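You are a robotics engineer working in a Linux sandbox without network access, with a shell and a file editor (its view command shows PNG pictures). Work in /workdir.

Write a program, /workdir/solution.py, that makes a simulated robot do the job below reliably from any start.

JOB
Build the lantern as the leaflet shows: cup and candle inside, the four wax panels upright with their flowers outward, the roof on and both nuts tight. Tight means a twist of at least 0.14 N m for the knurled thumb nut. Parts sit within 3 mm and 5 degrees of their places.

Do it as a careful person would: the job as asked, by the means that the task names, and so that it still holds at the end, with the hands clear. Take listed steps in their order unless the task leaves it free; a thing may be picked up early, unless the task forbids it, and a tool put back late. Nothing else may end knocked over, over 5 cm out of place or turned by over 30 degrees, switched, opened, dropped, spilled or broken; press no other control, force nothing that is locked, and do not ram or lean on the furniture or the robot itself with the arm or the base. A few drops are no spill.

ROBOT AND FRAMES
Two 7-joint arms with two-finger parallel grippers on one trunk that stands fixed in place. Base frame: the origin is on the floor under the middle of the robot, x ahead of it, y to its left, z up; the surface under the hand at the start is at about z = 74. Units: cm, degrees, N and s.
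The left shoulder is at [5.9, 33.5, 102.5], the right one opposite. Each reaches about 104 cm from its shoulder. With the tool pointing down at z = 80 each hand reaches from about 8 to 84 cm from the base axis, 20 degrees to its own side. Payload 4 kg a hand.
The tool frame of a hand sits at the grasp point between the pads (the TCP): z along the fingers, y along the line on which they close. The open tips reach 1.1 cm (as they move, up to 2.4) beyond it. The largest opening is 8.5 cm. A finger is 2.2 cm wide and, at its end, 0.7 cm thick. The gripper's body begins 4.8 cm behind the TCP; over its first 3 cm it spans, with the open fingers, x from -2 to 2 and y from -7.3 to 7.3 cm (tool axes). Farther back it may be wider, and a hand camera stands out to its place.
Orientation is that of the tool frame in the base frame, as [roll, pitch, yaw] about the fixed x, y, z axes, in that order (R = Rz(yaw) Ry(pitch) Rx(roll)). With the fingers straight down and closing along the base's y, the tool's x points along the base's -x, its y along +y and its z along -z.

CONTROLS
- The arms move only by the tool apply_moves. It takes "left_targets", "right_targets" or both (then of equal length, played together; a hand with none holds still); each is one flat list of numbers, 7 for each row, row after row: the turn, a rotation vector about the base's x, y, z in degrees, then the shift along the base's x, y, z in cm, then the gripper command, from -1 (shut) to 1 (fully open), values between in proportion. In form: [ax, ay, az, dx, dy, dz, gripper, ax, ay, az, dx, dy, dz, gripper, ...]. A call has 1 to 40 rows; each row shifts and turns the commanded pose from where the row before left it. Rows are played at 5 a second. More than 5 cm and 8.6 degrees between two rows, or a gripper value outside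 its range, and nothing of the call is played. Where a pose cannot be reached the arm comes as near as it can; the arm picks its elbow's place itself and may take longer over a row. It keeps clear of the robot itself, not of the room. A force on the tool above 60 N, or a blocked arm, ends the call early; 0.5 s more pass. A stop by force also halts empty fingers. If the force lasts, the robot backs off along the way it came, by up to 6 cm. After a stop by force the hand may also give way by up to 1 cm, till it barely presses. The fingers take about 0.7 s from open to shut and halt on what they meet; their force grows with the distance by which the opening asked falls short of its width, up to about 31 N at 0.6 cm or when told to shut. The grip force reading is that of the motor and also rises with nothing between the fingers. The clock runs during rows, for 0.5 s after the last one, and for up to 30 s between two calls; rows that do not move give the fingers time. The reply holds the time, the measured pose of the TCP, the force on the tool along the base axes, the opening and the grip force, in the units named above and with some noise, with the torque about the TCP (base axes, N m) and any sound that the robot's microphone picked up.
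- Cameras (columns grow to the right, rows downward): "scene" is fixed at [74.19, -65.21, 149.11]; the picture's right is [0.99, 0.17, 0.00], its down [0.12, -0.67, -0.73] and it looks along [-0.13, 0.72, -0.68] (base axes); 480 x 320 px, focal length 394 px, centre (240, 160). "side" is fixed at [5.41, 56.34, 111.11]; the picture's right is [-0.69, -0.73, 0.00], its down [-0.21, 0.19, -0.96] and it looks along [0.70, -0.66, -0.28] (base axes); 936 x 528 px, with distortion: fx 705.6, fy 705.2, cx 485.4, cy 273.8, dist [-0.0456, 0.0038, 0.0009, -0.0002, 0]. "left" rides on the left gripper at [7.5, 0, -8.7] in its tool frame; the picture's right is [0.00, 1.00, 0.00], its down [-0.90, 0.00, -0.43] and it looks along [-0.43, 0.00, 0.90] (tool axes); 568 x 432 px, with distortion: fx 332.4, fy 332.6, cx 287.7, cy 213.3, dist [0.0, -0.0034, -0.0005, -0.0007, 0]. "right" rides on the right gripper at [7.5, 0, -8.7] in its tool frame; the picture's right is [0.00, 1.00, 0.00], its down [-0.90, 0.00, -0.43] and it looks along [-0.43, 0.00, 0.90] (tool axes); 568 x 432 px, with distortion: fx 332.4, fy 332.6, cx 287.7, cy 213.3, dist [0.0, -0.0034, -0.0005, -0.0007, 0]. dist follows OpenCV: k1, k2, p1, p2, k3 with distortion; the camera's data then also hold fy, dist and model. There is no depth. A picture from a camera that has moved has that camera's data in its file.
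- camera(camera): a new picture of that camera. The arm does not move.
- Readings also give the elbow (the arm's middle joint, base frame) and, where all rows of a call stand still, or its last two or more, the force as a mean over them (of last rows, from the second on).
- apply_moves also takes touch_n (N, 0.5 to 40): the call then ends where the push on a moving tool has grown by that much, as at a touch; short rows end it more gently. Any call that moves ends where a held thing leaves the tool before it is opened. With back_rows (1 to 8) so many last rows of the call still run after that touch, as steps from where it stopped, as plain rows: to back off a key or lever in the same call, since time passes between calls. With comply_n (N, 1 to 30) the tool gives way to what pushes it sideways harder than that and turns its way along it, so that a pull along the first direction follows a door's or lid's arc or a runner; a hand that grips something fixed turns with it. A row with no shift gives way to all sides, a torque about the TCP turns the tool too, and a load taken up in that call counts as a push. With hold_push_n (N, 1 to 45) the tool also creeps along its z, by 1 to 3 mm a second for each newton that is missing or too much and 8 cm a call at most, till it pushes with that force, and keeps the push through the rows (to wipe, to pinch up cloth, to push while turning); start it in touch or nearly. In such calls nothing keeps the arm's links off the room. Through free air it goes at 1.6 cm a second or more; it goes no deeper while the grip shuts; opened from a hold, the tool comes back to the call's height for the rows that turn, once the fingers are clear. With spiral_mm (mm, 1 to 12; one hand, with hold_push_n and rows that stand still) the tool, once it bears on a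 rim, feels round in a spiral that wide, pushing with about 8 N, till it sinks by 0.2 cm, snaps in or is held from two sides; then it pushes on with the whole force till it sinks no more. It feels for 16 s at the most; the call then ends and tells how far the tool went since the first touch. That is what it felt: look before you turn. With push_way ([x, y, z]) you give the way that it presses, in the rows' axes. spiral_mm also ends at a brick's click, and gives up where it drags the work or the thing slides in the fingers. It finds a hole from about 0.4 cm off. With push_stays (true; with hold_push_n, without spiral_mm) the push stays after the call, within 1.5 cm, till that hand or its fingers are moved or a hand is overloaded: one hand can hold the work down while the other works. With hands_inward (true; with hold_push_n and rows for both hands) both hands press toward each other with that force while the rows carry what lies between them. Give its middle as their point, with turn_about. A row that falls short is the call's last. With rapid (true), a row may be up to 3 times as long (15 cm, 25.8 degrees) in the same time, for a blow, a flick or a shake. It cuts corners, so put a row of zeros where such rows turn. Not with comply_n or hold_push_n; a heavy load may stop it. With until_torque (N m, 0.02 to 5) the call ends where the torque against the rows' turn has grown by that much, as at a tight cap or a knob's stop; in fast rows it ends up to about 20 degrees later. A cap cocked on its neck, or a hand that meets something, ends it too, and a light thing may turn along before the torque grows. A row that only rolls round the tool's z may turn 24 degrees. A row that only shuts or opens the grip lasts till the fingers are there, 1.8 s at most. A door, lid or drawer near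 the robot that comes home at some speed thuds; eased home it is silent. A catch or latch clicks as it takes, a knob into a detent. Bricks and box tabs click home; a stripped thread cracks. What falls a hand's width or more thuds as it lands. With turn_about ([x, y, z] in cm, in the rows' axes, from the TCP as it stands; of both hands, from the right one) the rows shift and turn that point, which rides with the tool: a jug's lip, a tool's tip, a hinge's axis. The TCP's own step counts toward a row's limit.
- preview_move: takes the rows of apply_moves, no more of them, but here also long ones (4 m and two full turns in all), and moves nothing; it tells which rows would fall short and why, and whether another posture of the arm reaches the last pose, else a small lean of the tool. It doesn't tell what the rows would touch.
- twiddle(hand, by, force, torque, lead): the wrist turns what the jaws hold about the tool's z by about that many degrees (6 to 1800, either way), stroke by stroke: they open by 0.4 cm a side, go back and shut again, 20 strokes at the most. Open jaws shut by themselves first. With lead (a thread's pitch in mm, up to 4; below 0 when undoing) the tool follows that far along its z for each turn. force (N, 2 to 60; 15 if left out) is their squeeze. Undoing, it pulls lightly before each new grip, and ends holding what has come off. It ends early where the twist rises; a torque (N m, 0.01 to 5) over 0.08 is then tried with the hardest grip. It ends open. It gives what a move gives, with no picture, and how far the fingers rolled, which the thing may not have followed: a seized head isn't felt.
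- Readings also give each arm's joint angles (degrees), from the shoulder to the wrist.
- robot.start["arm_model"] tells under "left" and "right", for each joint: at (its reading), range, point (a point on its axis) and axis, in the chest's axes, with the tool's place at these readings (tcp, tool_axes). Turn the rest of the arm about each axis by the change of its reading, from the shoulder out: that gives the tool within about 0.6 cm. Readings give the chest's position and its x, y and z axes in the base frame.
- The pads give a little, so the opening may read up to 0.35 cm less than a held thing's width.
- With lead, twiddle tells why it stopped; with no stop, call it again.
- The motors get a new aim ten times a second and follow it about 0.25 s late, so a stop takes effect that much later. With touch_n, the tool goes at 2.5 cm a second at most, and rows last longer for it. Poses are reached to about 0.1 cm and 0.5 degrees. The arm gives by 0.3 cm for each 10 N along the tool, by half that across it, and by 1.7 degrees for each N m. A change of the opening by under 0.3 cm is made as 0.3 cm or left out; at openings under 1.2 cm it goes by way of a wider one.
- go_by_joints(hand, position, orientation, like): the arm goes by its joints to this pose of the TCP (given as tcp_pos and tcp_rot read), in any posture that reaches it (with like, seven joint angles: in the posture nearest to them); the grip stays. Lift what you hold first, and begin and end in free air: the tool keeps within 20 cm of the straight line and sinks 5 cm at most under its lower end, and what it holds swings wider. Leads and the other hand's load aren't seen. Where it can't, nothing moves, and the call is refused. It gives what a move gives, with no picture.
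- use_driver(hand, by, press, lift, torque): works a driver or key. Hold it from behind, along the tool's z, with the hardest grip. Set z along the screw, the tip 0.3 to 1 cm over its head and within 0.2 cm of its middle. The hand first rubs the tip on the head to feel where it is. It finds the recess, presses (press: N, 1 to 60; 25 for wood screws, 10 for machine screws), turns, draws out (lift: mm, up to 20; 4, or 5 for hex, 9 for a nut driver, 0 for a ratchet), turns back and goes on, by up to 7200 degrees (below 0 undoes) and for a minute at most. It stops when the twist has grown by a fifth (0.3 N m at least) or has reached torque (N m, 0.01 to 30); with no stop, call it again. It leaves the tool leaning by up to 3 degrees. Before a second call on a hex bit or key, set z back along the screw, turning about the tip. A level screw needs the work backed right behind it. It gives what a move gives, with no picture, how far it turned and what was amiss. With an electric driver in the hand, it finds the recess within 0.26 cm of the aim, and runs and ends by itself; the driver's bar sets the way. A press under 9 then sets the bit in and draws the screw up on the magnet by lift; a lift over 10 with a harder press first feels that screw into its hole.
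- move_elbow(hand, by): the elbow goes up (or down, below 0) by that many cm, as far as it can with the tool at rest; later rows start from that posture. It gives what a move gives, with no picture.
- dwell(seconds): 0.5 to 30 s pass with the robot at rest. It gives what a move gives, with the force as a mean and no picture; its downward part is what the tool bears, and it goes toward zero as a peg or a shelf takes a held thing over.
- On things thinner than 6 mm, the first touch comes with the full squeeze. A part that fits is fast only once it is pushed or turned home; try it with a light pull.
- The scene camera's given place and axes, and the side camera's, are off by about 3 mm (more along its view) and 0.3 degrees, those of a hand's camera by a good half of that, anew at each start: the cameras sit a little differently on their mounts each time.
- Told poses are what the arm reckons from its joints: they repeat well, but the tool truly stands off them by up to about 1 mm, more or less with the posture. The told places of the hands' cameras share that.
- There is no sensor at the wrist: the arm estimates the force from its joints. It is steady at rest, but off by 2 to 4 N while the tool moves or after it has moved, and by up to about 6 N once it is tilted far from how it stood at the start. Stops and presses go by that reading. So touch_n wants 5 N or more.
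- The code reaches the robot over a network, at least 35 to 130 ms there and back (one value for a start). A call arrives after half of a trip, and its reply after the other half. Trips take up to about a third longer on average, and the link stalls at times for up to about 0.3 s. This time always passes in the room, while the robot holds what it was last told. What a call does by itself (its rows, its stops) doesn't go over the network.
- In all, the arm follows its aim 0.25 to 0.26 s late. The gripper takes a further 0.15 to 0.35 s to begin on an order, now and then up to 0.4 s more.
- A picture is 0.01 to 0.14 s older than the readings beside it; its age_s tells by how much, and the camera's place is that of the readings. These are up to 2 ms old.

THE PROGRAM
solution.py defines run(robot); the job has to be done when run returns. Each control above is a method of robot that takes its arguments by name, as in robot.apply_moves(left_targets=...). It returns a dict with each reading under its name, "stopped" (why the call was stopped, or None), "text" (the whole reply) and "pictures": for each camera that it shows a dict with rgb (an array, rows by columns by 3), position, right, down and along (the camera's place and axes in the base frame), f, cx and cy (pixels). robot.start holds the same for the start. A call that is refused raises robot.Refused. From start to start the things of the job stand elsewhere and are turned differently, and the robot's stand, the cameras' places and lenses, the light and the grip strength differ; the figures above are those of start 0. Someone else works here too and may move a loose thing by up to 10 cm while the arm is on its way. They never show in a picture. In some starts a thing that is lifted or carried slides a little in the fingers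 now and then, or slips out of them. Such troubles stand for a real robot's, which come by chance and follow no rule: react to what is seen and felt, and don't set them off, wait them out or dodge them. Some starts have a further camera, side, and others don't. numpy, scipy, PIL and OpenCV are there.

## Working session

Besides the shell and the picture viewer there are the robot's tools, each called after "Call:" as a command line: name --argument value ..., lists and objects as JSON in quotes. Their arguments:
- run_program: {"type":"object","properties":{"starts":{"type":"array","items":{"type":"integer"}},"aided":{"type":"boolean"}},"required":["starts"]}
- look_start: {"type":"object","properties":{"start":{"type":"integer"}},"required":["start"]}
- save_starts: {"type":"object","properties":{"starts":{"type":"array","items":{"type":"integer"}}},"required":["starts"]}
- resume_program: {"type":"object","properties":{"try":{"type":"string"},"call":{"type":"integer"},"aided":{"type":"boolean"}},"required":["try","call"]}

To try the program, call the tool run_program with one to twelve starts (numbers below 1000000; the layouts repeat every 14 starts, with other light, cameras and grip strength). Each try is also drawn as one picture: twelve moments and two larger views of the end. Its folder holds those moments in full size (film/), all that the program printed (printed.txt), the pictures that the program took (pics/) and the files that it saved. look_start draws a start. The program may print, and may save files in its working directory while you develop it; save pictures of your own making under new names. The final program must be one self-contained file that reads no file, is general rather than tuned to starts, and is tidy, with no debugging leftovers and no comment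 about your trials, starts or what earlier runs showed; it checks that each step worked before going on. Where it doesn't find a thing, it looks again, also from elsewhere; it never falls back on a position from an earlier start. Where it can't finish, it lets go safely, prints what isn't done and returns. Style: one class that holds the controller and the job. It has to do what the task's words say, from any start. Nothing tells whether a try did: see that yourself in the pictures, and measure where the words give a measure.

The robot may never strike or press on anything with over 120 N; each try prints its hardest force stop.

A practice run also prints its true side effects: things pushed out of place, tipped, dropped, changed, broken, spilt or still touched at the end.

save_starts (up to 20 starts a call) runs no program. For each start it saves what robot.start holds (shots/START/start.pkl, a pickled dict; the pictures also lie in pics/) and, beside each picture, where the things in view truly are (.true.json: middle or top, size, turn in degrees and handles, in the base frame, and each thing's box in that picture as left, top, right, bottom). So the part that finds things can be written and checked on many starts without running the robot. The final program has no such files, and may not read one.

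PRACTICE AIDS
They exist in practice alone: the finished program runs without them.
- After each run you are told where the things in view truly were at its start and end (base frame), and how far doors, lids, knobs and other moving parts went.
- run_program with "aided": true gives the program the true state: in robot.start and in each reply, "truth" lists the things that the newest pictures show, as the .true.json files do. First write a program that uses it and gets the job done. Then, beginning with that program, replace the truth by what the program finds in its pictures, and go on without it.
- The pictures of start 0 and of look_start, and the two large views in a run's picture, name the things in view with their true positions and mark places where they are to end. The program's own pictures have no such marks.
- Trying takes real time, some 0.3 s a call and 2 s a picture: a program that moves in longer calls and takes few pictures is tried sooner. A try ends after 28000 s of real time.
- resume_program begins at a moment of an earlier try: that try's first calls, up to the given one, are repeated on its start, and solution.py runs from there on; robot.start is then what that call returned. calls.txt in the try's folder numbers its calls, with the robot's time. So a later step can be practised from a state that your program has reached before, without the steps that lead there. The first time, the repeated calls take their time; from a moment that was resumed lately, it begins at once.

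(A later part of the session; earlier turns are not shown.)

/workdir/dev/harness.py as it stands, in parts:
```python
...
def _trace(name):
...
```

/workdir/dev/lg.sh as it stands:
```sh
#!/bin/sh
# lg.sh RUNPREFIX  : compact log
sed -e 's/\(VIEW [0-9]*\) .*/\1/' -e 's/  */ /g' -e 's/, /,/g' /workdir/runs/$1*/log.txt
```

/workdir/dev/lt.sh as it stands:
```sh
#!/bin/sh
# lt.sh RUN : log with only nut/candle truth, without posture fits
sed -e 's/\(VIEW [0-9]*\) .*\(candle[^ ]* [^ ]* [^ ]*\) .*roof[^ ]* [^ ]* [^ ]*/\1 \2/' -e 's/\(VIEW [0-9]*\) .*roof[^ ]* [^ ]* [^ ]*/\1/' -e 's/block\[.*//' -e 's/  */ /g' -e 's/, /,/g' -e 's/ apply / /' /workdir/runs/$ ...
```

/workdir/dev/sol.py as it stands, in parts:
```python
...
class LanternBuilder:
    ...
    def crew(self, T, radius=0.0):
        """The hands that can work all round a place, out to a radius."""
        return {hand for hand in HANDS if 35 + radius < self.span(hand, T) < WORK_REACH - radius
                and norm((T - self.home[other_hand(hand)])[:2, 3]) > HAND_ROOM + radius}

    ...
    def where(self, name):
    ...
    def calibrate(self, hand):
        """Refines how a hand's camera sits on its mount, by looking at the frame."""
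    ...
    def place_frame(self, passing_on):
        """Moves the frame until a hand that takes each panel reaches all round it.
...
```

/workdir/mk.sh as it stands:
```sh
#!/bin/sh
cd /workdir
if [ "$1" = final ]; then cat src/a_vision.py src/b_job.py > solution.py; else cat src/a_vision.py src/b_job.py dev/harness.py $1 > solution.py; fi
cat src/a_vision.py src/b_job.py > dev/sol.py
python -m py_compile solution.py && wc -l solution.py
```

```bash
cd /workdir; sh dev/lt.sh 023_start257 | grep "^ *[>!<]\|POSTURE\|VIEW" | sed 's/candle.*77.8\]y-178//; s/leaflet.*//' | uniq | head -70 | cut -c1-150; cat > dev/exp_pass.py <<'E'


def _rf(self):
    self.place_frame(True)
    for hand in sorted(self.crew(self.where('frame')) - self.calibrated): self.calibrate(hand)
LanternBuilder.ready_frame = _rf
_trace('pass_on')
E
./mk.sh dev/exp_pass.py
```

```text
 > survey
 #3 VIEW 0  nut[57.0,-9.4,83.8]y43 nut[70.0,-15.7,75.0]y172t51 
 #5 VIEW 1  nut[57.0,-9.4,83.8]y43 nut[70.0,-15.7,75.0]y172t51 
 #9 VIEW 2  nut[57.0,-9.4,83.8]y43 nut[70.0,-15.7,75.0]y172t51 
 #11 VIEW 3  nut[57.0,-9.4,83.8]y43 nut[70.0,-15.7,75.0]y172t51 
 > find_dropped 4 recs nut 1
 #13 VIEW 4  nut[57.0,-9.4,83.8]y43 nut[70.0,-15.7,75.0]y172t51 
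 #15 VIEW 5  nut[57.0,-9.4,83.8]y43 nut[70.0,-15.7,75.0]y172t51 
 #17 VIEW 6  nut[57.0,-9.4,83.8]y43 nut[70.0,-15.7,75.0]y172t51 
 POSTURE leaning nut sup 0.90 <[ 70.03 -15.63 74. ] y-110.0 t0.0>
 < find_dropped True
 > ready_frame
 > tip leaning nut 1
 > shift leaning nut 1 fn fn
 > pick right leaning nut 1 <[ 70.13 -15.35 76.74] y-110.0 t0.0>
 #20 VIEW 7  nut[57.0,-9.4,83.8]y43 nut[70.0,-15.7,75.0]y172t51 
 #22 VIEW 8  nut[57.0,-9.4,83.8]y43 nut[70.0,-15.7,75.0]y172t51 
 > set_down right <[ 70. -18. 74.] y25.0 t0.0> 14.80
 > let_go right leaning nut 1
 > survey
 #33 VIEW 9  nut[57.0,-9.4,83.8]y43 nut[69.9,-18.1,75.0]y-54t56 
 #35 VIEW 10  nut[57.0,-9.4,83.8]y43 nut[69.9,-18.1,75.0]y-54t56 
 #39 VIEW 11  nut[57.0,-9.4,83.8]y43 nut[69.9,-18.1,75.0]y-54t56 
 #41 VIEW 12  nut[57.0,-9.4,83.8]y43 nut[69.9,-18.1,75.0]y-54t56 
 > find_dropped 4 recs nut 1
 #43 VIEW 13  nut[57.0,-9.4,83.8]y43 nut[69.9,-18.1,75.0]y-54t56 
 #45 VIEW 14  nut[57.0,-9.4,83.8]y43 nut[69.9,-18.1,75.0]y-54t56 
 #47 VIEW 15  nut[57.0,-9.4,83.8]y43 nut[69.9,-18.1,75.0]y-54t56 
 POSTURE leaning nut sup 0.90 <[ 69.91 -18.02 74. ] y27.2 t0.0>
 < find_dropped True
 > ready_frame
 > tip leaning nut 1
 > shift leaning nut 1 fn fn
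 > pick right leaning nut 1 <[ 68.56 -18.71 76.29] y27.2 t55.0>
 #50 VIEW 16  nut[57.0,-9.4,83.8]y43 nut[69.9,-18.1,75.0]y-54t56 
 #52 VIEW 17  nut[57.0,-9.4,83.8]y43 nut[69.9,-18.1,75.0]y-54t56 
 > set_down right <[ 69.28 -18.37 74.24] y27.2 t51.0> 14.80
 > let_go right leaning nut 1
 > survey
 #64 VIEW 18  nut[57.0,-9.4,83.8]y43 nut[70.1,-18.0,74.8]y-48 
 #66 VIEW 19  nut[57.0,-9.4,83.8]y43 nut[70.1,-18.0,74.8]y-48 
 #70 VIEW 20  nut[57.0,-9.4,83.8]y43 nut[70.1,-18.0,74.8]y-48 
 #72 VIEW 21  nut[57.0,-9.4,83.8]y43 nut[70.1,-18.0,74.8]y-48 
 > find_dropped 4 recs nut 1
 #74 VIEW 22  nut[57.0,-9.4,83.8]y43 nut[70.1,-18.0,74.8]y-48 
 #76 VIEW 23  nut[57.0,-9.4,83.8]y43 nut[70.1,-18.0,74.8]y-48 
 #78 VIEW 24  nut[57.0,-9.4,83.8]y43 nut[70.1,-18.0,74.8]y-48 
 POSTURE nut sup 0.87 <[ 70.18 -17.98 74. ] y10.7 t0.0>
 < find_dropped True
 > ready_frame
 > install ['nut 1']
 > pick right nut 1 <[ 70.18 -17.98 76.89] y10.7 t0.0>
 #81 VIEW 25  nut[57.0,-9.4,83.8]y43 nut[70.1,-18.0,74.8]y-48 
 #83 VIEW 26  nut[57.0,-9.4,83.8]y43 nut[70.1,-18.0,74.8]y-48 
 > seat right frame <[-4.6 -4.6 9.6] y180.0 t0.0>
 #89 VIEW 27  nut[57.0,-9.4,83.8]y43 nut[63.4,1.9,86.9]y-35 
 > tighten right
 < tighten True
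 > let_go right nut 1
 > inspect right nut 1 <[-4.6 -4.6 9. ] y0.0 t0.0>
 #102 VIEW 28  nut[57.0,-9.3,83.8]y43 nut[63.4,2.0,83.8]y-58 
 #104 VIEW 29  nut[57.0,-9.3,83.8]y43 nut[63.4,2.0,83.8]y-58 
1620 solution.py
```

Call:
run_program --starts '[9]' --aided true

```text
start 9: the program ran to its end; ended at 811 s after 278 calls; force stops 0; side effects: none; picture: runs/024_start9/film.png
truly, at the start (base frame, cm): lantern frame middle [61.0, -22.5, 79.0], turned -133.0 degrees; candle cup middle [59.9, -6.6, 75.1], turned 62.0 degrees; votive candle middle [63.1, 6.4, 76.7], turned 1.0 degrees; flower wax panel middle [39.1, 11.1, 78.2], turned -73.0 degrees; flower wax panel middle [43.7, 12.5, 78.2], turned -73.0 degrees; flower wax panel middle [48.3, 13.8, 78.2], turned -73.0 degrees; flower wax panel middle [52.9, 15.2, 78.2], turned -73.0 degrees; lantern roof middle [74.9, -14.1, 76.3], turned -110.0 degrees; knurled thumb nut middle [64.9, -0.5, 74.8], turned 128.0 degrees; knurled thumb nut middle [54.4, -3.7, 74.8], turned 168.0 degrees; slotted panel block middle [46.0, 13.2, 75.0], turned -73.0 degrees; lantern leaflet middle [80.1, 18.0, 87.3], turned -39.0 degrees
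truly, at the end (base frame, cm): lantern frame middle [61.0, -22.5, 79.0], turned -132.0 degrees; candle cup middle [61.0, -22.5, 76.0], turned 155.0 degrees; votive candle middle [61.0, -22.4, 77.8], turned 19.0 degrees; flower wax panel middle [57.7, -19.5, 79.0], turned -132.0 degrees; flower wax panel middle [64.0, -19.3, 79.0], turned 138.0 degrees; flower wax panel middle [58.0, -25.7, 79.0], turned -42.0 degrees; flower wax panel middle [64.3, -25.4, 79.0], turned 48.0 degrees; lantern roof middle [61.0, -22.4, 85.0], turned -132.0 degrees; knurled thumb nut middle [61.3, -29.0, 83.8], turned 122.0 degrees; knurled thumb nut middle [60.7, -16.0, 83.8], turned 158.0 degrees; slotted panel block middle [45.9, 13.1, 75.0], turned -73.0 degrees; lantern leaflet middle [80.1, 18.0, 87.3], turned -39.0 degrees
The lantern is built.
```

```bash
cd /workdir; python dev/summ.py 024; sh dev/lg.sh 024 | sed -n '/> pass_on/,/> install/p' | head -50 | cut -c1-190; ./mk.sh dev/exp_scramble.py
```

```text
024_start9 SURVEY cupR@4.9 candR@5.18 paneR@5.41 paneR@5.41 paneL@4.61 paneR@5.4 paneL@4.62 paneR@5.42 SHIFT-roof roofR@2.7 nutR@3.62 nutR@3.59 | low: bloc0.46 cup0.58 cup0.47 cup0.47 cup0.47 cup0.52 pane0.44 roof0.30 nut0.16 nut0.10
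 > pass_on panel 1
 > pick left panel 1 <[52.89 15.22 81.61] y-73.1 t0.0>
 #106 apply r n10 t183.4 p[46.95,-33.55,103.99] r[179.8,-0.1,-0.1] F[-3.0,0.6,0.8] w2.08 g0.0 J3,7 -6.1,-1.0 
 #107 apply l n13 t186.7 p[52.91,15.17,87.22] r[-179.8,0.2,-73.2] F[0.0,-0.8,1.4] w8.53 g0.1 J3,7 -16.2,42.3 
 #108 apply l n1 t188.5 p[52.91,15.19,87.24] r[-179.8,0.2,-73.2] F[0.0,-0.8,1.5] w2.11 g0.0 J3,7 -16.2,42.3 
 #109 VIEW 27
 fit panel sup 0.97 n 74 d [-0.01 0. -0. ] r [-0.03 0.08 -0.01] -> <[52.88 15.22 74.6 ] y-73.1 t0.1>
 fit panel sup 0.97 n 74 d [-0.12 -0.05 0.01] r [ 0.85 -2.8 0.03] -> <[52.77 15.17 74.61] y-73.1 t1.1>
 fit panel sup 0.97 n 74 d [0.07 0.03 0.01] r [-0.98 3.25 -0.06] -> <[52.96 15.24 74.61] y-73.2 t0.6>
 #110 apply l n2 t189.7 p[52.91,15.28,85.69] r[179.6,-0.3,-73.1] F[-2.0,1.4,0.4] w2.11 g0.1 J3,7 -16.3,42.7 
 #111 VIEW 28
 fit panel sup 0.98 n 120 d [-0.01 0.03 0. ] r [-0.02 0.07 0.07] -> <[52.87 15.24 74.6 ] y-73.0 t0.2>
 fit panel sup 0.98 n 124 d [-0.04 0.01 0. ] r [ 1.08 -3.54 0.09] -> <[52.84 15.23 74.6 ] y-73.0 t0.4>
 fit panel sup 0.98 n 120 d [0.06 0.05 0.01] r [-1.01 3.31 0.05] -> <[52.94 15.27 74.61] y-73.1 t0.5>
 #112 apply l n7 t192.2 p[52.91,15.28,82.36] r[179.6,0.2,-73.2] F[-0.3,0.1,0.3] w2.11 g0.0 J3,7 -15.2,41.7 
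 #113 apply l n1 t193.0 p[52.91,15.28,82.05] r[179.6,0.2,-73.1] F[-1.3,-0.8,1.2] w2.11 g0.0 J3,7 -15.2,41.5 
 #114 apply l n1 t193.8 p[52.84,15.18,81.61] r[179.6,0.2,-73.2] F[-0.9,-0.1,0.6] w2.11 g0.1 J3,7 -15.0,41.4 
 #115 apply l n1 t194.6 p[52.89,15.2,81.66] r[179.6,0.2,-73.2] F[-0.1,-0.1,0.7] w2.11 g0.1 J3,7 -15.0,41.4 
 #116 apply l n1 t196.0 p[52.9,15.24,81.63] r[-180.0,0.2,-73.1] F[0.5,0.5,0.1] w0.47 g26.0 J3,7 -14.9,41.1 
 > seat left block <[0. 2.4 0.6] y0.0 t0.0>
 #117 apply l n30 t202.7 p[43.66,12.51,91.65] r[179.8,0.1,107.1] F[-0.7,-0.3,0.3] w0.47 g26.4 J3,7 25.2,-123.2 L<[43.68 12.52 84.62] y107.1 t0.2>
 #118 VIEW 29
 fit panel sup 0.92 n 102 d [-0.02 0.03 -0. ] r [ 0.07 -0.01 0.09] -> <[43.66 12.55 84.62] y107.2 t0.3>
 slide 0.04
 fit panel sup 0.91 n 102 d [ 0.01 -0. -0. ] r [-0.2 -0.1 0.03] -> <[43.67 12.55 84.62] y107.2 t0.3>
 fit block sup 0.87 n 338 d [-0.06 0.03 -0. ] r [0. 0. 0.03] -> <[45.94 13.16 74. ] y106.9 t0.0>
 #119 apply l n1 t203.8 p[43.78,12.4,91.46] r[-179.8,0.1,107.0] F[0.9,0.0,1.0] w0.47 g26.2 J3,7 25.0,-122.7 L<[43.74 12.42 84.43] y107.1 t0.1>
 #120 apply l n15 t207.4 p[43.55,12.39,84.09] r[179.8,0.1,106.6] F[-1.5,0.0,1.2] w0.47 g26.6 J3,7 22.3,-119.1 L<[43.56 12.43 77.06] y106.7 t0.3>
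 #121 apply l n1 t208.2 p[43.59,12.42,83.77] r[179.8,0.1,106.5] F[-2.2,-0.6,-0.9] w0.47 g25.9 J3,7 22.2,-118.8 L<[43.6 12.46 76.74] y106.6 t0.3>
 #122 apply l n1 t209.0 p[43.67,12.43,83.28] r[179.8,0.1,106.6] F[-1.1,0.2,-0.1] w0.47 g25.9 J3,7 21.9,-118.5 L<[43.68 12.47 76.25] y106.7 t0.3>
 #123 apply l n14 t212.5 p[43.64,12.49,81.64] r[-179.7,0.0,107.0] F[0.1,0.3,1.2] w0.47 g26.4 J3,7 21.0,-117.6 TOUCH L<[43.59 12.52 74.61] y107.1 t0.2>
 > let_go left panel 1
 #124 apply l n1 t213.7 p[43.64,12.49,81.64] r[-179.7,0.0,107.0] F[0.2,0.2,0.8] w2.08 g0.1 J3,7 21.0,-117.6 
 #125 apply l n7 t215.8 p[43.62,12.43,87.24] r[-179.7,0.0,107.0] F[0.2,1.4,0.2] w2.08 g0.0 J3,7 23.9,-120.6 
 > install ['panel 1','panel 2']
 > pass_on panel 2
 > pick left panel 2 <[48.23 13.85 81.61] y-73.1 t0.0>
 #149 apply r n10 t258.2 p[46.94,-33.52,103.96] r[179.8,-0.4,-0.1] F[-2.4,1.6,-0.7] w2.08 g0.0 J3,7 -6.9,-1.2 
 #150 apply l n13 t261.4 p[48.15,13.8,87.26] r[-179.7,0.1,-73.0] F[-0.7,0.4,1.0] w2.08 g0.0 J3,7 -9.7,42.2 
 #151 VIEW 35
 fit panel sup 0.98 n 98 d [-0.08 -0.02 -0. ] r [-0.07 0.22 0.2 ] -> <[48.15 13.83 74.6 ] y-72.9 t0.2>
 fit panel sup 0.98 n 115 d [-0.06 -0.02 0. ] r [ 1.16 -3.78 0.17] -> <[48.18 13.83 74.6 ] y-72.9 t0.1>
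 fit panel sup 0.98 n 106 d [0. 0. 0.] r [-1.05 3.4 0.16] -> <[48.23 13.85 74.6 ] y-72.9 t0.4>
 #152 apply l n2 t262.7 p[48.2,13.94,85.61] r[179.8,0.1,-72.9] F[-1.9,-0.6,-0.5] w2.08 g0.0 J3,7 -9.7,42.5 
 #153 VIEW 36
 fit panel sup 0.97 n 124 d [ 0.03 -0.05 -0. ] r [ 0.05 -0.16 0.08] -> <[48.18 13.78 74.6 ] y-72.8 t0.1>
 fit panel sup 0.97 n 124 d [ 0.02 -0.05 -0. ] r [ 1.21 -3.91 0.08] -> <[48.17 13.78 74.6 ] y-72.8 t0.1>
 fit panel sup 0.97 n 124 d [ 0.05 -0.05 0. ] r [-1.09 3.52 0.06] -> <[48.2 13.78 74.6 ] y-72.8 t0.1>
 #154 apply l n7 t265.0 p[48.21,13.76,82.45] r[179.8,0.1,-73.0] F[-0.1,0.1,1.1] w2.08 g0.1 J3,7 -9.1,41.6 
 #155 apply l n1 t265.8 p[48.22,13.76,82.02] r[179.9,0.1,-72.9] F[-0.8,-0.4,0.4] w2.08 g0.1 J3,7 -9.1,41.5 
1644 solution.py
```

Call:
run_program --starts '[268,269,270,271,272,273,274,275,276,277,278,279]' --aided true

```text
start 268: the program ran to its end; ended at 967 s after 372 calls; force stops 0; side effects: none; picture: runs/025_start268/film.png
truly, at the start (base frame, cm): lantern frame middle [56.0, 0.9, 79.0], turned 135.0 degrees; candle cup middle [62.3, 18.0, 75.1], turned 93.0 degrees; votive candle middle [54.0, -15.1, 76.7], turned 150.0 degrees; flower wax panel middle [39.8, 2.4, 78.2], turned -39.0 degrees; flower wax panel middle [42.8, 6.2, 78.2], turned -39.0 degrees; flower wax panel middle [45.8, 9.9, 78.2], turned -39.0 degrees; flower wax panel middle [48.8, 13.7, 78.2], turned -39.0 degrees; lantern roof middle [70.8, -4.2, 76.3], turned -139.0 degrees; knurled thumb nut middle [59.5, 26.9, 74.8], turned 136.0 degrees; knurled thumb nut middle [65.1, 5.2, 74.8], turned 59.0 degrees; slotted panel block middle [44.3, 8.0, 75.0], turned -39.0 degrees
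truly, at the end (base frame, cm): lantern frame middle [59.9, 3.4, 79.0], turned 135.0 degrees; candle cup middle [59.9, 3.4, 76.0], turned 123.0 degrees; votive candle middle [60.0, 3.3, 77.8], turned 150.0 degrees; flower wax panel middle [63.0, 0.3, 79.0], turned 45.0 degrees; flower wax panel middle [56.8, 0.2, 79.0], turned -45.0 degrees; flower wax panel middle [56.8, 6.5, 79.0], turned -135.0 degrees; flower wax panel middle [63.0, 6.4, 79.0], turned 135.0 degrees; lantern roof middle [59.9, 3.4, 85.0], turned 135.0 degrees; knurled thumb nut middle [53.4, 3.3, 83.8], turned 108.0 degrees; knurled thumb nut middle [66.4, 3.4, 83.8], turned -22.0 degrees; slotted panel block middle [44.3, 8.0, 75.0], turned -39.0 degrees
Setback: the cup is no longer where it was.
The lantern is built.

start 269: the program ran to its end; ended at 911 s after 496 calls; force stops 0; side effects: none; picture: runs/025_start269/film.png
truly, at the start (base frame, cm): lantern frame middle [60.0, 0.0, 79.0], turned -58.0 degrees; candle cup middle [71.6, -29.1, 75.1], turned -77.0 degrees; votive candle middle [71.2, 5.1, 76.7], turned 126.0 degrees; flower wax panel middle [49.4, 10.0, 78.2], turned -28.0 degrees; flower wax panel middle [51.7, 14.3, 78.2], turned -28.0 degrees; flower wax panel middle [53.9, 18.5, 78.2], turned -28.0 degrees; flower wax panel middle [56.2, 22.8, 78.2], turned -28.0 degrees; lantern roof middle [79.3, -13.1, 76.3], turned 161.0 degrees; knurled thumb nut middle [34.5, 4.5, 74.8], turned 148.0 degrees; knurled thumb nut middle [46.3, -6.6, 74.8], turned -38.0 degrees; slotted panel block middle [52.8, 16.4, 75.0], turned -28.0 degrees; lantern leaflet middle [84.0, 20.3, 87.3], turned -50.0 degrees
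truly, at the end (base frame, cm): lantern frame middle [53.7, -6.8, 79.0], turned -45.0 degrees; candle cup middle [36.6, 9.1, 75.1], turned -112.0 degrees; votive candle middle [74.9, 9.1, 76.7], turned 118.0 degrees; flower wax panel middle [49.4, 10.0, 78.2], turned -28.0 degrees; flower wax panel middle [51.7, 14.3, 78.2], turned -28.0 degrees; flower wax panel middle [53.9, 18.5, 78.2], turned -28.0 degrees; flower wax panel middle [56.2, 22.8, 78.2], turned -28.0 degrees; lantern roof middle [80.1, -6.0, 76.3], turned 148.0 degrees; knurled thumb nut middle [48.0, 3.9, 74.8], turned 149.0 degrees; knurled thumb nut middle [54.7, -6.2, 75.9], turned 95.0 degrees; slotted panel block middle [52.8, 16.4, 75.0], turned -28.0 degrees; lantern leaflet middle [84.0, 20.3, 87.3], turned -50.0 degrees
scramble: the candle is no longer where it was
scramble: the nut 1 slipped out of the fingers
Setback: the cup does not go into its seat.
Setback: the cup does not go into its seat.
Setback: the cup does not go into its seat.
Setback: the cup does not go into its seat.
Setback: the cup does not go into its seat.
Not done: cup, candle, panel 1, panel 2, panel 3, panel 4, roof, nut 1, nut 2.

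start 270: the program ran to its end; ended at 1088 s after 435 calls; force stops 0; side effects: none; picture: runs/025_start270/film.png
truly, at the start (base frame, cm): lantern frame middle [66.9, 6.8, 79.0], turned 128.0 degrees; candle cup middle [66.1, -8.4, 75.1], turned 90.0 degrees; votive candle middle [74.9, -3.0, 76.7], turned 21.0 degrees; flower wax panel middle [46.4, 14.0, 78.2], turned -48.0 degrees; flower wax panel middle [50.0, 17.3, 78.2], turned -48.0 degrees; flower wax panel middle [53.5, 20.5, 78.2], turned -48.0 degrees; flower wax panel middle [57.1, 23.7, 78.2], turned -48.0 degrees; lantern roof middle [91.1, -4.8, 76.3], turned 160.0 degrees; knurled thumb nut middle [72.1, -22.2, 74.8], turned 72.0 degrees; knurled thumb nut middle [54.2, 5.1, 74.8], turned 155.0 degrees; slotted panel block middle [51.8, 18.9, 75.0], turned -48.0 degrees
truly, at the end (base frame, cm): lantern frame middle [61.0, 7.0, 79.0], turned 129.0 degrees; candle cup middle [61.0, 7.1, 76.0], turned 54.0 degrees; votive candle middle [61.1, 7.1, 77.8], turned 75.0 degrees; flower wax panel middle [57.6, 4.3, 79.0], turned -51.0 degrees; flower wax panel middle [63.8, 3.6, 79.0], turned 39.0 degrees; flower wax panel middle [58.2, 10.5, 79.0], turned -141.0 degrees; flower wax panel middle [64.5, 9.7, 79.0], turned 129.0 degrees; lantern roof middle [61.0, 7.1, 85.0], turned 129.0 degrees; knurled thumb nut middle [54.5, 7.7, 83.8], turned 36.0 degrees; knurled thumb nut middle [67.5, 6.3, 83.8], turned 141.0 degrees; slotted panel block middle [51.7, 18.9, 75.0], turned -48.0 degrees
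The lantern is built.

start 271: the program ran to its end; ended at 469 s after 273 calls; force stops 0; side effects: none; picture: runs/025_start271/film.png
truly, at the start (base frame, cm): lantern frame middle [58.8, -5.4, 79.0], turned 166.0 degrees; candle cup middle [74.8, -13.4, 75.1], turned -21.0 degrees; votive candle middle [81.3, -10.0, 76.7], turned 125.0 degrees; flower wax panel middle [42.1, 5.1, 78.2], turned -62.0 degrees; flower wax panel middle [46.4, 7.4, 78.2], turned -62.0 degrees; flower wax panel middle [50.6, 9.6, 78.2], turned -62.0 degrees; flower wax panel middle [54.9, 11.8, 78.2], turned -62.0 degrees; lantern roof middle [70.9, -33.3, 76.3], turned -38.0 degrees; knurled thumb nut middle [57.7, -21.9, 74.8], turned 84.0 degrees; knurled thumb nut middle [36.5, -2.3, 74.8], turned 171.0 degrees; slotted panel block middle [48.5, 8.5, 75.0], turned -62.0 degrees; lantern leaflet middle [86.3, 10.6, 87.3], turned -41.0 degrees
truly, at the end (base frame, cm): lantern frame middle [57.5, -1.3, 79.0], turned -150.0 degrees; candle cup middle [57.5, -1.2, 76.0], turned -6.0 degrees; votive candle middle [57.6, -1.2, 77.8], turned 170.0 degrees; flower wax panel middle [38.6, 3.8, 75.6], turned -62.0 degrees; flower wax panel middle [53.7, -3.4, 79.0], turned -60.0 degrees; flower wax panel middle [50.6, 9.6, 78.2], turned -62.0 degrees; flower wax panel middle [54.9, 11.8, 78.2], turned -62.0 degrees; lantern roof middle [78.1, -25.0, 76.3], turned -52.0 degrees; knurled thumb nut middle [57.7, -21.9, 74.8], turned 84.0 degrees; knurled thumb nut middle [59.9, 17.0, 74.8], turned 166.0 degrees; slotted panel block middle [48.5, 8.5, 75.0], turned -62.0 degrees
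scramble: the cup is no longer where it was
Setback: the panel 4 slipped out of the fingers.
Setback: the panel 4 is no longer where it was.
Setback: the panel 4 is no longer where it was.
Setback: the panel 4 is no longer where it was.
Setback: the panel 4 is no longer where it was.
Not done: panel 1, panel 2, panel 4, roof, nut 1, nut 2.

start 272: the program ran to its end; ended at 1025 s after 403 calls; force stops 0; side effects: none; picture: runs/025_start272/film.png
truly, at the start (base frame, cm): lantern frame middle [59.8, 3.0, 79.0], turned -142.0 degrees; candle cup middle [70.6, -33.9, 75.1], turned 144.0 degrees; votive candle middle [55.1, -9.6, 76.7], turned 21.0 degrees; flower wax panel middle [46.4, 7.8, 78.2], turned -37.0 degrees; flower wax panel middle [49.3, 11.7, 78.2], turned -37.0 degrees; flower wax panel middle [52.2, 15.5, 78.2], turned -37.0 degrees; flower wax panel middle [55.0, 19.4, 78.2], turned -37.0 degrees; lantern roof middle [74.1, -11.3, 76.3], turned -90.0 degrees; knurled thumb nut middle [52.6, -15.1, 74.8], turned -120.0 degrees; knurled thumb nut middle [66.5, -23.7, 74.8], turned -75.0 degrees; slotted panel block middle [50.7, 13.6, 75.0], turned -37.0 degrees; lantern leaflet middle [78.9, 19.3, 87.3], turned -45.0 degrees
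truly, at the end (base frame, cm): lantern frame middle [60.5, 2.9, 79.0], turned -134.0 degrees; candle cup middle [60.6, 2.8, 76.0], turned 140.0 degrees; votive candle middle [60.7, 2.8, 77.8], turned -7.0 degrees; flower wax panel middle [57.5, -0.3, 79.0], turned -44.0 degrees; flower wax panel middle [57.4, 5.9, 79.0], turned -134.0 degrees; flower wax panel middle [63.8, -0.2, 79.0], turned 46.0 degrees; flower wax panel middle [63.6, 6.0, 79.0], turned 136.0 degrees; lantern roof middle [60.6, 2.8, 85.0], turned -133.0 degrees; knurled thumb nut middle [60.4, 9.4, 83.8], turned -114.0 degrees; knurled thumb nut middle [60.7, -3.7, 83.8], turned -70.0 degrees; slotted panel block middle [50.7, 13.6, 75.0], turned -37.0 degrees; lantern leaflet middle [78.9, 19.3, 87.3], turned -45.0 degrees
scramble: the frame slipped out of the fingers
The lantern is built.

start 273: the program ran to its end; ended at 1076 s after 421 calls; force stops 0; side effects: none; picture: runs/025_start273/film.png
truly, at the start (base frame, cm): lantern frame middle [73.3, 15.5, 79.0], turned 173.0 degrees; candle cup middle [61.2, -9.4, 75.1], turned 131.0 degrees; votive candle middle [56.1, 6.5, 76.7], turned 137.0 degrees; flower wax panel middle [47.2, 15.6, 78.2], turned -55.0 degrees; flower wax panel middle [51.1, 18.4, 78.2], turned -55.0 degrees; flower wax panel middle [55.1, 21.2, 78.2], turned -55.0 degrees; flower wax panel middle [59.0, 23.9, 78.2], turned -55.0 degrees; lantern roof middle [86.8, -3.5, 76.3], turned -44.0 degrees; knurled thumb nut middle [92.3, 4.7, 74.8], turned -58.0 degrees; knurled thumb nut middle [69.5, -4.5, 74.8], turned 137.0 degrees; slotted panel block middle [53.1, 19.8, 75.0], turned -55.0 degrees
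truly, at the end (base frame, cm): lantern frame middle [63.8, 9.6, 79.0], turned -146.0 degrees; candle cup middle [63.8, 9.6, 76.0], turned 136.0 degrees; votive candle middle [63.9, 9.6, 77.8], turned 172.0 degrees; flower wax panel middle [60.2, 7.2, 79.0], turned -56.0 degrees; flower wax panel middle [66.2, 6.0, 79.0], turned 34.0 degrees; flower wax panel middle [61.3, 13.2, 79.0], turned -146.0 degrees; flower wax panel middle [67.4, 12.2, 79.0], turned 124.0 degrees; lantern roof middle [63.8, 9.6, 85.0], turned 34.0 degrees; knurled thumb nut middle [65.0, 16.0, 83.8], turned -98.0 degrees; knurled thumb nut middle [62.5, 3.3, 83.8], turned 119.0 degrees; slotted panel block middle [53.1, 19.8, 75.0], turned -55.0 degrees
The lantern is built.

start 274: the program ran to its end; ended at 1070 s after 402 calls; force stops 0; side effects: none; picture: runs/025_start274/film.png
truly, at the start (base frame, cm): lantern frame middle [66.2, 1.8, 79.0], turned 83.0 degrees; candle cup middle [41.9, 6.2, 75.1], turned 57.0 degrees; votive candle middle [72.1, -22.9, 76.7], turned -30.0 degrees; flower wax panel middle [45.3, 15.9, 78.2], turned -43.0 degrees; flower wax panel middle [48.5, 19.4, 78.2], turned -43.0 degrees; flower wax panel middle [51.8, 22.9, 78.2], turned -43.0 degrees; flower wax panel middle [55.1, 26.4, 78.2], turned -43.0 degrees; lantern roof middle [84.1, -4.1, 76.3], turned -153.0 degrees; knurled thumb nut middle [71.8, 13.5, 74.8], turned -114.0 degrees; knurled thumb nut middle [60.6, 12.0, 74.8], turned 73.0 degrees; slotted panel block middle [50.2, 21.2, 75.0], turned -43.0 degrees
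truly, at the end (base frame, cm): lantern frame middle [55.7, 5.2, 79.0], turned 54.0 degrees; candle cup middle [55.7, 5.2, 76.0], turned 35.0 degrees; votive candle middle [55.8, 5.2, 77.8], turned -22.0 degrees; flower wax panel middle [53.2, 1.6, 79.0], turned -36.0 degrees; flower wax panel middle [59.3, 2.6, 79.0], turned 54.0 degrees; flower wax panel middle [52.1, 7.7, 79.0], turned -126.0 degrees; flower wax panel middle [58.3, 8.7, 79.0], turned 144.0 degrees; lantern roof middle [55.7, 5.2, 85.0], turned -126.0 degrees; knurled thumb nut middle [54.7, 11.6, 83.8], turned 128.0 degrees; knurled thumb nut middle [56.7, -1.2, 83.8], turned -39.0 degrees; slotted panel block middle [50.2, 21.2, 75.0], turned -43.0 degrees
scramble: the roof is no longer where it was
The lantern is built.

start 275: the program ran to its end; ended at 1037 s after 403 calls; force stops 0; side effects: none; picture: runs/025_start275/film.png
truly, at the start (base frame, cm): lantern frame middle [61.0, -22.5, 79.0], turned -133.0 degrees; candle cup middle [59.9, -6.6, 75.1], turned 62.0 degrees; votive candle middle [63.1, 6.4, 76.7], turned 1.0 degrees; flower wax panel middle [39.1, 11.1, 78.2], turned -73.0 degrees; flower wax panel middle [43.7, 12.5, 78.2], turned -73.0 degrees; flower wax panel middle [48.3, 13.8, 78.2], turned -73.0 degrees; flower wax panel middle [52.9, 15.2, 78.2], turned -73.0 degrees; lantern roof middle [74.9, -14.1, 76.3], turned -110.0 degrees; knurled thumb nut middle [64.9, -0.5, 74.8], turned 128.0 degrees; knurled thumb nut middle [54.4, -3.7, 74.8], turned 168.0 degrees; slotted panel block middle [46.0, 13.2, 75.0], turned -73.0 degrees
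truly, at the end (base frame, cm): lantern frame middle [49.8, -6.9, 79.0], turned -147.0 degrees; candle cup middle [49.9, -6.9, 76.0], turned 106.0 degrees; votive candle middle [49.9, -6.8, 77.8], turned 4.0 degrees; flower wax panel middle [46.2, -9.2, 79.0], turned -57.0 degrees; flower wax panel middle [47.4, -3.2, 79.0], turned -147.0 degrees; flower wax panel middle [52.3, -10.5, 79.0], turned 33.0 degrees; flower wax panel middle [53.5, -4.5, 79.0], turned 123.0 degrees; lantern roof middle [49.9, -6.9, 85.0], turned -147.0 degrees; knurled thumb nut middle [48.5, -13.2, 83.8], turned 124.0 degrees; knurled thumb nut middle [51.2, -0.5, 83.8], turned 145.0 degrees; slotted panel block middle [46.0, 13.2, 75.0], turned -73.0 degrees; lantern leaflet middle [80.1, 18.0, 87.3], turned -39.0 degrees
Setback: the cup is no longer where it was.
Setback: the panel 1 slipped out of the fingers.
The lantern is built.

start 276: the program ran to its end; ended at 860 s after 489 calls; force stops 0; side effects: none; picture: runs/025_start276/film.png
truly, at the start (base frame, cm): lantern frame middle [69.5, 10.2, 79.0], turned -56.0 degrees; candle cup middle [63.2, -0.3, 75.1], turned 58.0 degrees; votive candle middle [72.3, -19.8, 76.7], turned -61.0 degrees; flower wax panel middle [51.7, 19.2, 78.2], turned -58.0 degrees; flower wax panel middle [55.8, 21.8, 78.2], turned -58.0 degrees; flower wax panel middle [59.8, 24.3, 78.2], turned -58.0 degrees; flower wax panel middle [63.9, 26.9, 78.2], turned -58.0 degrees; lantern roof middle [87.9, -5.8, 76.3], turned -56.0 degrees; knurled thumb nut middle [49.1, 1.6, 74.8], turned -13.0 degrees; knurled thumb nut middle [81.3, 4.2, 74.8], turned -36.0 degrees; slotted panel block middle [57.8, 23.0, 75.0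], turned -58.0 degrees; lantern leaflet middle [86.7, 27.8, 87.3], turned -52.0 degrees
truly, at the end (base frame, cm): lantern frame middle [63.9, 12.4, 79.0], turned -56.0 degrees; candle cup middle [63.9, 12.3, 76.0], turned 33.0 degrees; votive candle middle [64.0, 12.3, 77.8], turned -158.0 degrees; flower wax panel middle [60.3, 9.9, 79.0], turned -55.0 degrees; flower wax panel middle [66.4, 8.8, 79.0], turned 34.0 degrees; flower wax panel middle [61.4, 16.0, 79.0], turned -146.0 degrees; flower wax panel middle [67.5, 14.9, 79.0], turned 124.0 degrees; lantern roof middle [63.9, 12.4, 85.0], turned -56.0 degrees; knurled thumb nut middle [73.0, -11.0, 74.8], turned -13.0 degrees; knurled thumb nut middle [60.0, -8.1, 75.1], turned -15.0 degrees; slotted panel block middle [57.8, 23.0, 75.0], turned -58.0 degrees
Setback: the roof slipped out of the fingers.
Setback: the nut 1 slipped out of the fingers.
Setback: the upturned nut 2 slipped out of the fingers.
Not done: nut 1, nut 2.

start 277: the program ran to its end; ended at 1014 s after 413 calls; force stops 0; side effects: none; picture: runs/025_start277/film.png
truly, at the start (base frame, cm): lantern frame middle [67.7, 5.3, 79.0], turned -129.0 degrees; candle cup middle [80.1, -8.3, 75.1], turned 64.0 degrees; votive candle middle [57.6, -13.8, 76.7], turned 85.0 degrees; flower wax panel middle [40.2, -1.7, 78.2], turned -36.0 degrees; flower wax panel middle [43.0, 2.2, 78.2], turned -36.0 degrees; flower wax panel middle [45.9, 6.0, 78.2], turned -36.0 degrees; flower wax panel middle [48.7, 9.9, 78.2], turned -36.0 degrees; lantern roof middle [72.3, -28.7, 76.3], turned -138.0 degrees; knurled thumb nut middle [56.6, -6.3, 74.8], turned 98.0 degrees; knurled thumb nut middle [69.2,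 -8.1, 74.8], turned -153.0 degrees; slotted panel block middle [44.5, 4.1, 75.0], turned -36.0 degrees; lantern leaflet middle [77.1, 25.7, 87.3], turned -51.0 degrees
truly, at the end (base frame, cm): lantern frame middle [60.6, 4.0, 79.0], turned -115.0 degrees; candle cup middle [60.6, 4.0, 76.0], turned 85.0 degrees; votive candle middle [60.6, 4.1, 77.8], turned 113.0 degrees; flower wax panel middle [62.4, 8.1, 79.0], turned 155.0 degrees; flower wax panel middle [64.6, 2.1, 79.0], turned 65.0 degrees; flower wax panel middle [58.9, 0.0, 79.0], turned -25.0 degrees; flower wax panel middle [56.7, 5.8, 79.0], turned -115.0 degrees; lantern roof middle [60.7, 4.0, 85.0], turned -115.0 degrees; knurled thumb nut middle [58.4, 10.1, 83.8], turned -175.0 degrees; knurled thumb nut middle [62.9, -2.1, 83.8], turned -101.0 degrees; lantern leaflet middle [77.1, 25.7, 87.3], turned -51.0 degrees; slotted panel block middle [44.5, 4.1, 75.0], turned -36.0 degrees
Setback: the roof does not sit right in the fingers.
Setback: the roof slipped out of the fingers.
The lantern is built.

start 278: the program ran to its end; ended at 1075 s after 427 calls; force stops 0; side effects: none; picture: runs/025_start278/film.png
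truly, at the start (base frame, cm): lantern frame middle [70.5, 1.1, 79.0], turned 30.0 degrees; candle cup middle [86.8, -17.9, 75.1], turned -159.0 degrees; votive candle middle [55.2, -7.3, 76.7], turned -57.0 degrees; flower wax panel middle [50.6, 13.1, 78.2], turned -36.0 degrees; flower wax panel middle [53.4, 17.0, 78.2], turned -36.0 degrees; flower wax panel middle [56.3, 20.8, 78.2], turned -36.0 degrees; flower wax panel middle [59.1, 24.7, 78.2], turned -36.0 degrees; lantern roof middle [90.3, -4.4, 76.3], turned -28.0 degrees; knurled thumb nut middle [56.6, -13.4, 74.8], turned 119.0 degrees; knurled thumb nut middle [71.9, -15.5, 74.8], turned 112.0 degrees; slotted panel block middle [54.8, 18.9, 75.0], turned -36.0 degrees; lantern leaflet middle [81.4, 30.2, 87.3], turned -51.0 degrees
truly, at the end (base frame, cm): lantern frame middle [57.8, -1.1, 79.0], turned 30.0 degrees; candle cup middle [57.9, -1.1, 76.0], turned -144.0 degrees; votive candle middle [57.9, -1.1, 77.8], turned -87.0 degrees; flower wax panel middle [54.1, -3.3, 79.0], turned -60.0 degrees; flower wax panel middle [60.1, -4.9, 79.0], turned 30.0 degrees; flower wax panel middle [55.6, 2.7, 79.0], turned -150.0 degrees; flower wax panel middle [61.7, 1.0, 79.0], turned 120.0 degrees; lantern roof middle [57.9, -1.2, 85.0], turned -150.0 degrees; knurled thumb nut middle [56.1, -7.4, 83.8], turned 77.0 degrees; knurled thumb nut middle [59.5, 5.2, 83.8], turned 64.0 degrees; slotted panel block middle [54.8, 18.9, 75.0], turned -36.0 degrees; lantern leaflet middle [81.4, 30.2, 87.3], turned -51.0 degrees
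scramble: the nut 1 is no longer where it was
The lantern is built.

start 279: the program ran to its end; ended at 955 s after 361 calls; force stops 0; side effects: none; picture: runs/025_start279/film.png
truly, at the start (base frame, cm): lantern frame middle [56.1, -13.9, 79.0], turned 39.0 degrees; candle cup middle [72.4, -7.3, 75.1], turned 3.0 degrees; votive candle middle [61.3, -1.6, 76.7], turned 10.0 degrees; flower wax panel middle [40.0, 3.4, 78.2], turned -56.0 degrees; flower wax panel middle [44.0, 6.0, 78.2], turned -56.0 degrees; flower wax panel middle [48.0, 8.7, 78.2], turned -56.0 degrees; flower wax panel middle [52.0, 11.4, 78.2], turned -56.0 degrees; lantern roof middle [74.1, -21.6, 76.3], turned 131.0 degrees; knurled thumb nut middle [70.9, 12.7, 74.8], turned -162.0 degrees; knurled thumb nut middle [48.6, 25.9, 74.8], turned 2.0 degrees; slotted panel block middle [46.0, 7.4, 75.0], turned -56.0 degrees; lantern leaflet middle [82.6, 24.5, 87.3], turned -50.0 degrees
truly, at the end (base frame, cm): lantern frame middle [63.3, -21.5, 79.0], turned 67.0 degrees; candle cup middle [63.3, -21.5, 76.0], turned -6.0 degrees; votive candle middle [63.4, -21.5, 77.8], turned -73.0 degrees; flower wax panel middle [65.1, -17.5, 79.0], turned 157.0 degrees; flower wax panel middle [59.3, -19.7, 79.0], turned -113.0 degrees; flower wax panel middle [61.5, -25.5, 79.0], turned -23.0 degrees; flower wax panel middle [67.4, -23.2, 79.0], turned 66.0 degrees; lantern roof middle [63.3, -21.6, 85.0], turned 67.0 degrees; knurled thumb nut middle [60.9, -15.4, 83.8], turned 122.0 degrees; knurled thumb nut middle [65.7, -27.5, 83.8], turned -92.0 degrees; slotted panel block middle [45.9, 7.3, 75.0], turned -56.0 degrees; lantern leaflet middle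 [82.6, 24.5, 87.3], turned -50.0 degrees
The lantern is built.
```

```bash
cd /workdir; python dev/summ.py 025 | cut -c1-420; sh dev/lg.sh 025_start271 | sed -n '/SCRAMBLED/,$p' | grep -n -B22 -A3 "! seat: the panel 4 slipped" | cut -c1-330
```

```text
025_start268 SURVEY SURVEY SHIFT-cup !!pick: the cup is no longer where it was SURVEY SHIFT-cup cupR@4.92 candL@5.18 paneL@5.41 paneL@5.4 paneR@5.4 paneL@5.39 roofR@2.71 nutL@3.59 SHIFT-nut nutL@3.59 | low: bloc0.45 cup0.58 bloc0.47 cup0.00 bloc0.53 cup0.37 fram0.59 roof0.17 roof0.12 roof0.20 nut0.09
025_start269 SURVEY !!pick: the candle is no longer where it was SURVEY HEARD thud !!set_down: the nut 1 slipped out of the fingers SURVEY SURVEY SHIFT-fram cupRx6@4.13 !!seat: the cup does not go into its seat SURVEY cupRx6@4.59 !!seat: the cup does not go into its seat SURVEY cupRx6@4.08 !!seat: the cup does not go into its seat SURVEY cupLx6@4.75 !!seat: the cup does not go into its seat SURVEY cupLx6@3.98 !!seat:
025_start270 SURVEY SURVEY SHIFT-fram SHIFT-cup cupL@4.9 SHIFT-cand candR@5.17 paneL@5.41 paneL@5.36 paneL@5.41 paneL@5.37 SHIFT-roof roofR@2.71 nutL@3.59 SHIFT-nut nutL@3.6 | low: cup0.58 bloc0.56 roof0.28 roof0.24 roof0.19 nut0.59 nut0.59 nut0.25 nut0.59 nut0.19
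025_start271 SURVEY !!pick: the cup is no longer where it was SURVEY SURVEY cupR@4.92 SHIFT-cand candR@5.15 paneL@5.95 !!seat: the panel 4 slipped out of the fingers SURVEY paneL@5.39 !!pick: the panel 4 is no longer where it was SURVEY !!pick: the panel 4 is no longer where it was SURVEY !!pick: the panel 4 is no longer where it was SURVEY !!pick: the panel 4 is no longer where it was | low: bloc0.52 cup0.00 bloc0.4
025_start272 SURVEY !!set_down: the frame slipped out of the fingers SURVEY SURVEY cupL@4.9 candL@5.16 paneL@5.36 paneR@5.7 paneL@5.38 paneL@5.39 SHIFT-roof roofR@2.7 SHIFT-nut nutR@3.59 SHIFT-nut nutLx2@3.6 | low: bloc0.41 bloc0.45 cup0.53 bloc0.50 cup0.59 bloc0.56 cup0.57 fram0.59 nut0.08 nut0.11 nut0.51 nut0.12
025_start273 SURVEY SURVEY SHIFT-fram SHIFT-cup cupL@4.89 candL@5.19 paneL@5.4 paneL@5.41 paneL@5.4 paneL@5.99 SHIFT-roof roofL@2.71 SHIFT-nut nutL@3.6 SHIFT-nut nutL@3.62 | low: bloc0.55 bloc0.58 bloc0.54 bloc0.58 nut0.24 nut0.09
025_start274 SURVEY !!pick: the roof is no longer where it was SURVEY SURVEY SHIFT-cup cupL@4.92 candR@5.15 paneL@5.41 paneL@5.4 paneL@5.39 paneL@5.39 SHIFT-roof roofR@2.7 nutL@3.62 nutL@3.61 | low: bloc0.48 cup0.58 bloc0.50 roof0.03 bloc0.48 bloc0.50 bloc0.52 bloc0.53 nut0.12 nut0.47 nut0.18
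025_start275 SURVEY SURVEY SHIFT-fram !!pick: the cup is no longer where it was SURVEY cupR@4.9 candR@5.15 paneL@5.38 paneR@5.41 paneL@5.37 paneL@5.92 !!seat: the panel 1 slipped out of the fingers SURVEY paneL@5.48 SHIFT-roof roofR@2.72 nutR@3.6 nutR@3.59 | low: bloc0.39 cup0.58 bloc0.38 cup0.00 bloc0.41 cup0.55 bloc0.58 roof0.22 roof0.13 nut0.16 nut0.09
025_start276 SURVEY SURVEY SHIFT-fram SHIFT-cup cupL@4.92 candL@5.18 paneL@5.37 paneL@5.38 paneL@5.39 paneL@5.43 SHIFT-roof !!set_down: the roof slipped out of the fingers SURVEY SHIFT-roof roofLx2@2.74 SHIFT-nut nutL@6.1 !!seat: the nut 1 slipped out of the fingers SURVEY SHIFT-uptu SURVEY SHIFT-uptu !!set_down: the upturned nut 2 slipped out of the fingers SURVEY SHIFT-topp | low: bloc0.55 fram0.59 bloc0.46 fram0.5
025_start277 SURVEY SURVEY SHIFT-fram cupL@4.92 SHIFT-cand candR@5.14 paneL@5.44 paneL@5.43 paneL@5.39 paneL@5.4 SHIFT-roof !!install: the roof does not sit right in the fingers !!set_down: the roof slipped out of the fingers SURVEY roofR@2.7 nutR@3.59 SHIFT-nut nutR@3.58 | low: cup0.58 roof0.03 roof0.10 roof0.18 roof0.37 nut0.11 nut0.15
025_start278 SURVEY !!pick: the nut 1 is no longer where it was SURVEY SURVEY SHIFT-fram SHIFT-cup cupR@4.9 candR@5.18 paneL@5.39 paneL@5.38 paneL@5.38 paneL@5.39 SHIFT-roof roofL@2.68 nutR@3.59 SHIFT-nut nutR@3.59 | low: bloc0.52 bloc0.55 nut0.00 bloc0.51 bloc0.55 bloc0.50 bloc0.54 roof0.21 nut0.14 nut0.18
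025_start279 SURVEY SURVEY SHIFT-cup cupR@4.91 candR@5.17 paneR@5.36 paneR@5.39 paneR@5.44 paneR@5.44 roofR@2.68 SHIFT-nut nutR@3.54 SHIFT-nut nutR@3.6 | low: bloc0.48 cup0.50 bloc0.48 fram0.54 roof0.20 nut0.21
145- fit candle sup 0.97 n 90 d [ 0.07 0.09 -1.04] r [ 0.29 -0. 0. ] -> <[57.56 -1.15 75.26] y30.1 t0.3>
146- INSPECT candle [0.09 0.03 0.16] [ 0.25 -0.15 -0. ]
147- > install ['panel 1','panel 2','panel 3','panel 4']
148- > pick left panel 4 <[42.18 5.06 81.61] y-62.4 t0.0>
149- #177 apply r n13 t301.6 p[46.68,-33.55,103.96] r[-179.8,0.2,0.0] F[0.1,0.9,0.7] w5.24 g0.1 J3,7 -5.9,-0.4 
150- #178 apply l n13 t304.7 p[42.2,5.08,87.28] r[-180.0,0.1,-62.5] F[0.7,-0.2,-1.2] w8.53 g0.1 J3,7 -13.6,16.4 
151- #179 apply l n1 t306.3 p[42.22,5.07,87.29] r[-180.0,0.1,-62.4] F[0.9,-0.3,-1.4] w2.16 g0.1 J3,7 -13.6,16.4 
152- #180 VIEW 41
153- fit panel sup 0.97 n 91 d [-0.03 0.06 -0. ] r [ 0.04 -0.07 0.31] -> <[42.16 5.12 74.6 ] y-62.1 t0.1>
154- fit panel sup 0.97 n 92 d [-0.12 0.01 0.01] r [ 1.52 -2.85 0.34] -> <[42.06 5.06 74.61] y-62.1 t0.8>
155- fit panel sup 0.97 n 92 d [0.04 0.09 0.01] r [-1.55 2.93 0.28] -> <[42.23 5.15 74.61] y-62.1 t0.7>
156- #181 apply l n2 t307.4 p[42.12,5.21,85.65] r[-180.0,-0.1,-62.0] F[0.5,0.7,-0.7] w2.16 g0.0 J3,7 -13.2,15.8 
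157- #182 VIEW 42
158- fit panel sup 0.97 n 83 d [-0.03 -0.02 -0. ] r [ 0.02 -0.04 0.1 ] -> <[42.13 5.09 74.6 ] y-62.0 t0.1>
159- fit panel sup 0.97 n 83 d [-0.05 -0.03 0. ] r [ 1.79 -3.37 0.13] -> <[42.1 5.08 74.6 ] y-62.0 t0.1>
160- fit panel sup 0.98 n 85 d [-0.03 -0.02 -0. ] r [-1.88 3.53 0.11] -> <[42.12 5.09 74.6 ] y-62.0 t0.1>
161- #183 apply l n7 t309.4 p[42.11,5.02,82.45] r[-180.0,-0.1,-62.1] F[0.7,-1.1,0.1] w2.16 g0.1 J3,7 -12.4,14.8 
162- #184 apply l n1 t310.2 p[42.12,5.02,81.99] r[-180.0,-0.1,-62.1] F[1.4,-0.2,-0.8] w2.16 g0.2 J3,7 -12.3,14.7 
163- #185 apply l n1 t310.9 p[42.11,5.04,81.61] r[-180.0,-0.2,-62.1] F[1.3,0.0,-2.0] w2.16 g0.0 J3,7 -12.1,14.6 
164- #186 apply l n1 t312.3 p[42.11,5.04,81.6] r[-180.0,-0.2,-62.1] F[1.1,0.3,-2.0] w0.49 g28.2 J3,7 -12.1,14.6 
165- > seat left frame <[-4.4 0. 1.4] y-90.0 t0.0>
166- #187 apply l n12 t313.9 p[42.43,4.89,92.95] r[-179.9,-0.2,-62.1] F[-0.5,1.1,-2.8] w0.0 g24.9 J3,7 -14.8,17.4 stopped in row 6 (left hand): the held thing left the tool; the commanded pose is now the measured one L<[42.42 4.93 85.95] y-62.1 t0.1>
167: ! seat: the panel 4 slipped out of the fingers
168- ! install: the panel 4 slipped out of the fingers
169- > survey
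170- #188 apply l n12 t316.8 p[46.97,33.51,104.08] r[-180.0,0.0,0.0] F[0.6,-0.1,-2.9] w0.0 g24.4 J3,7 4.3,2.1 
```

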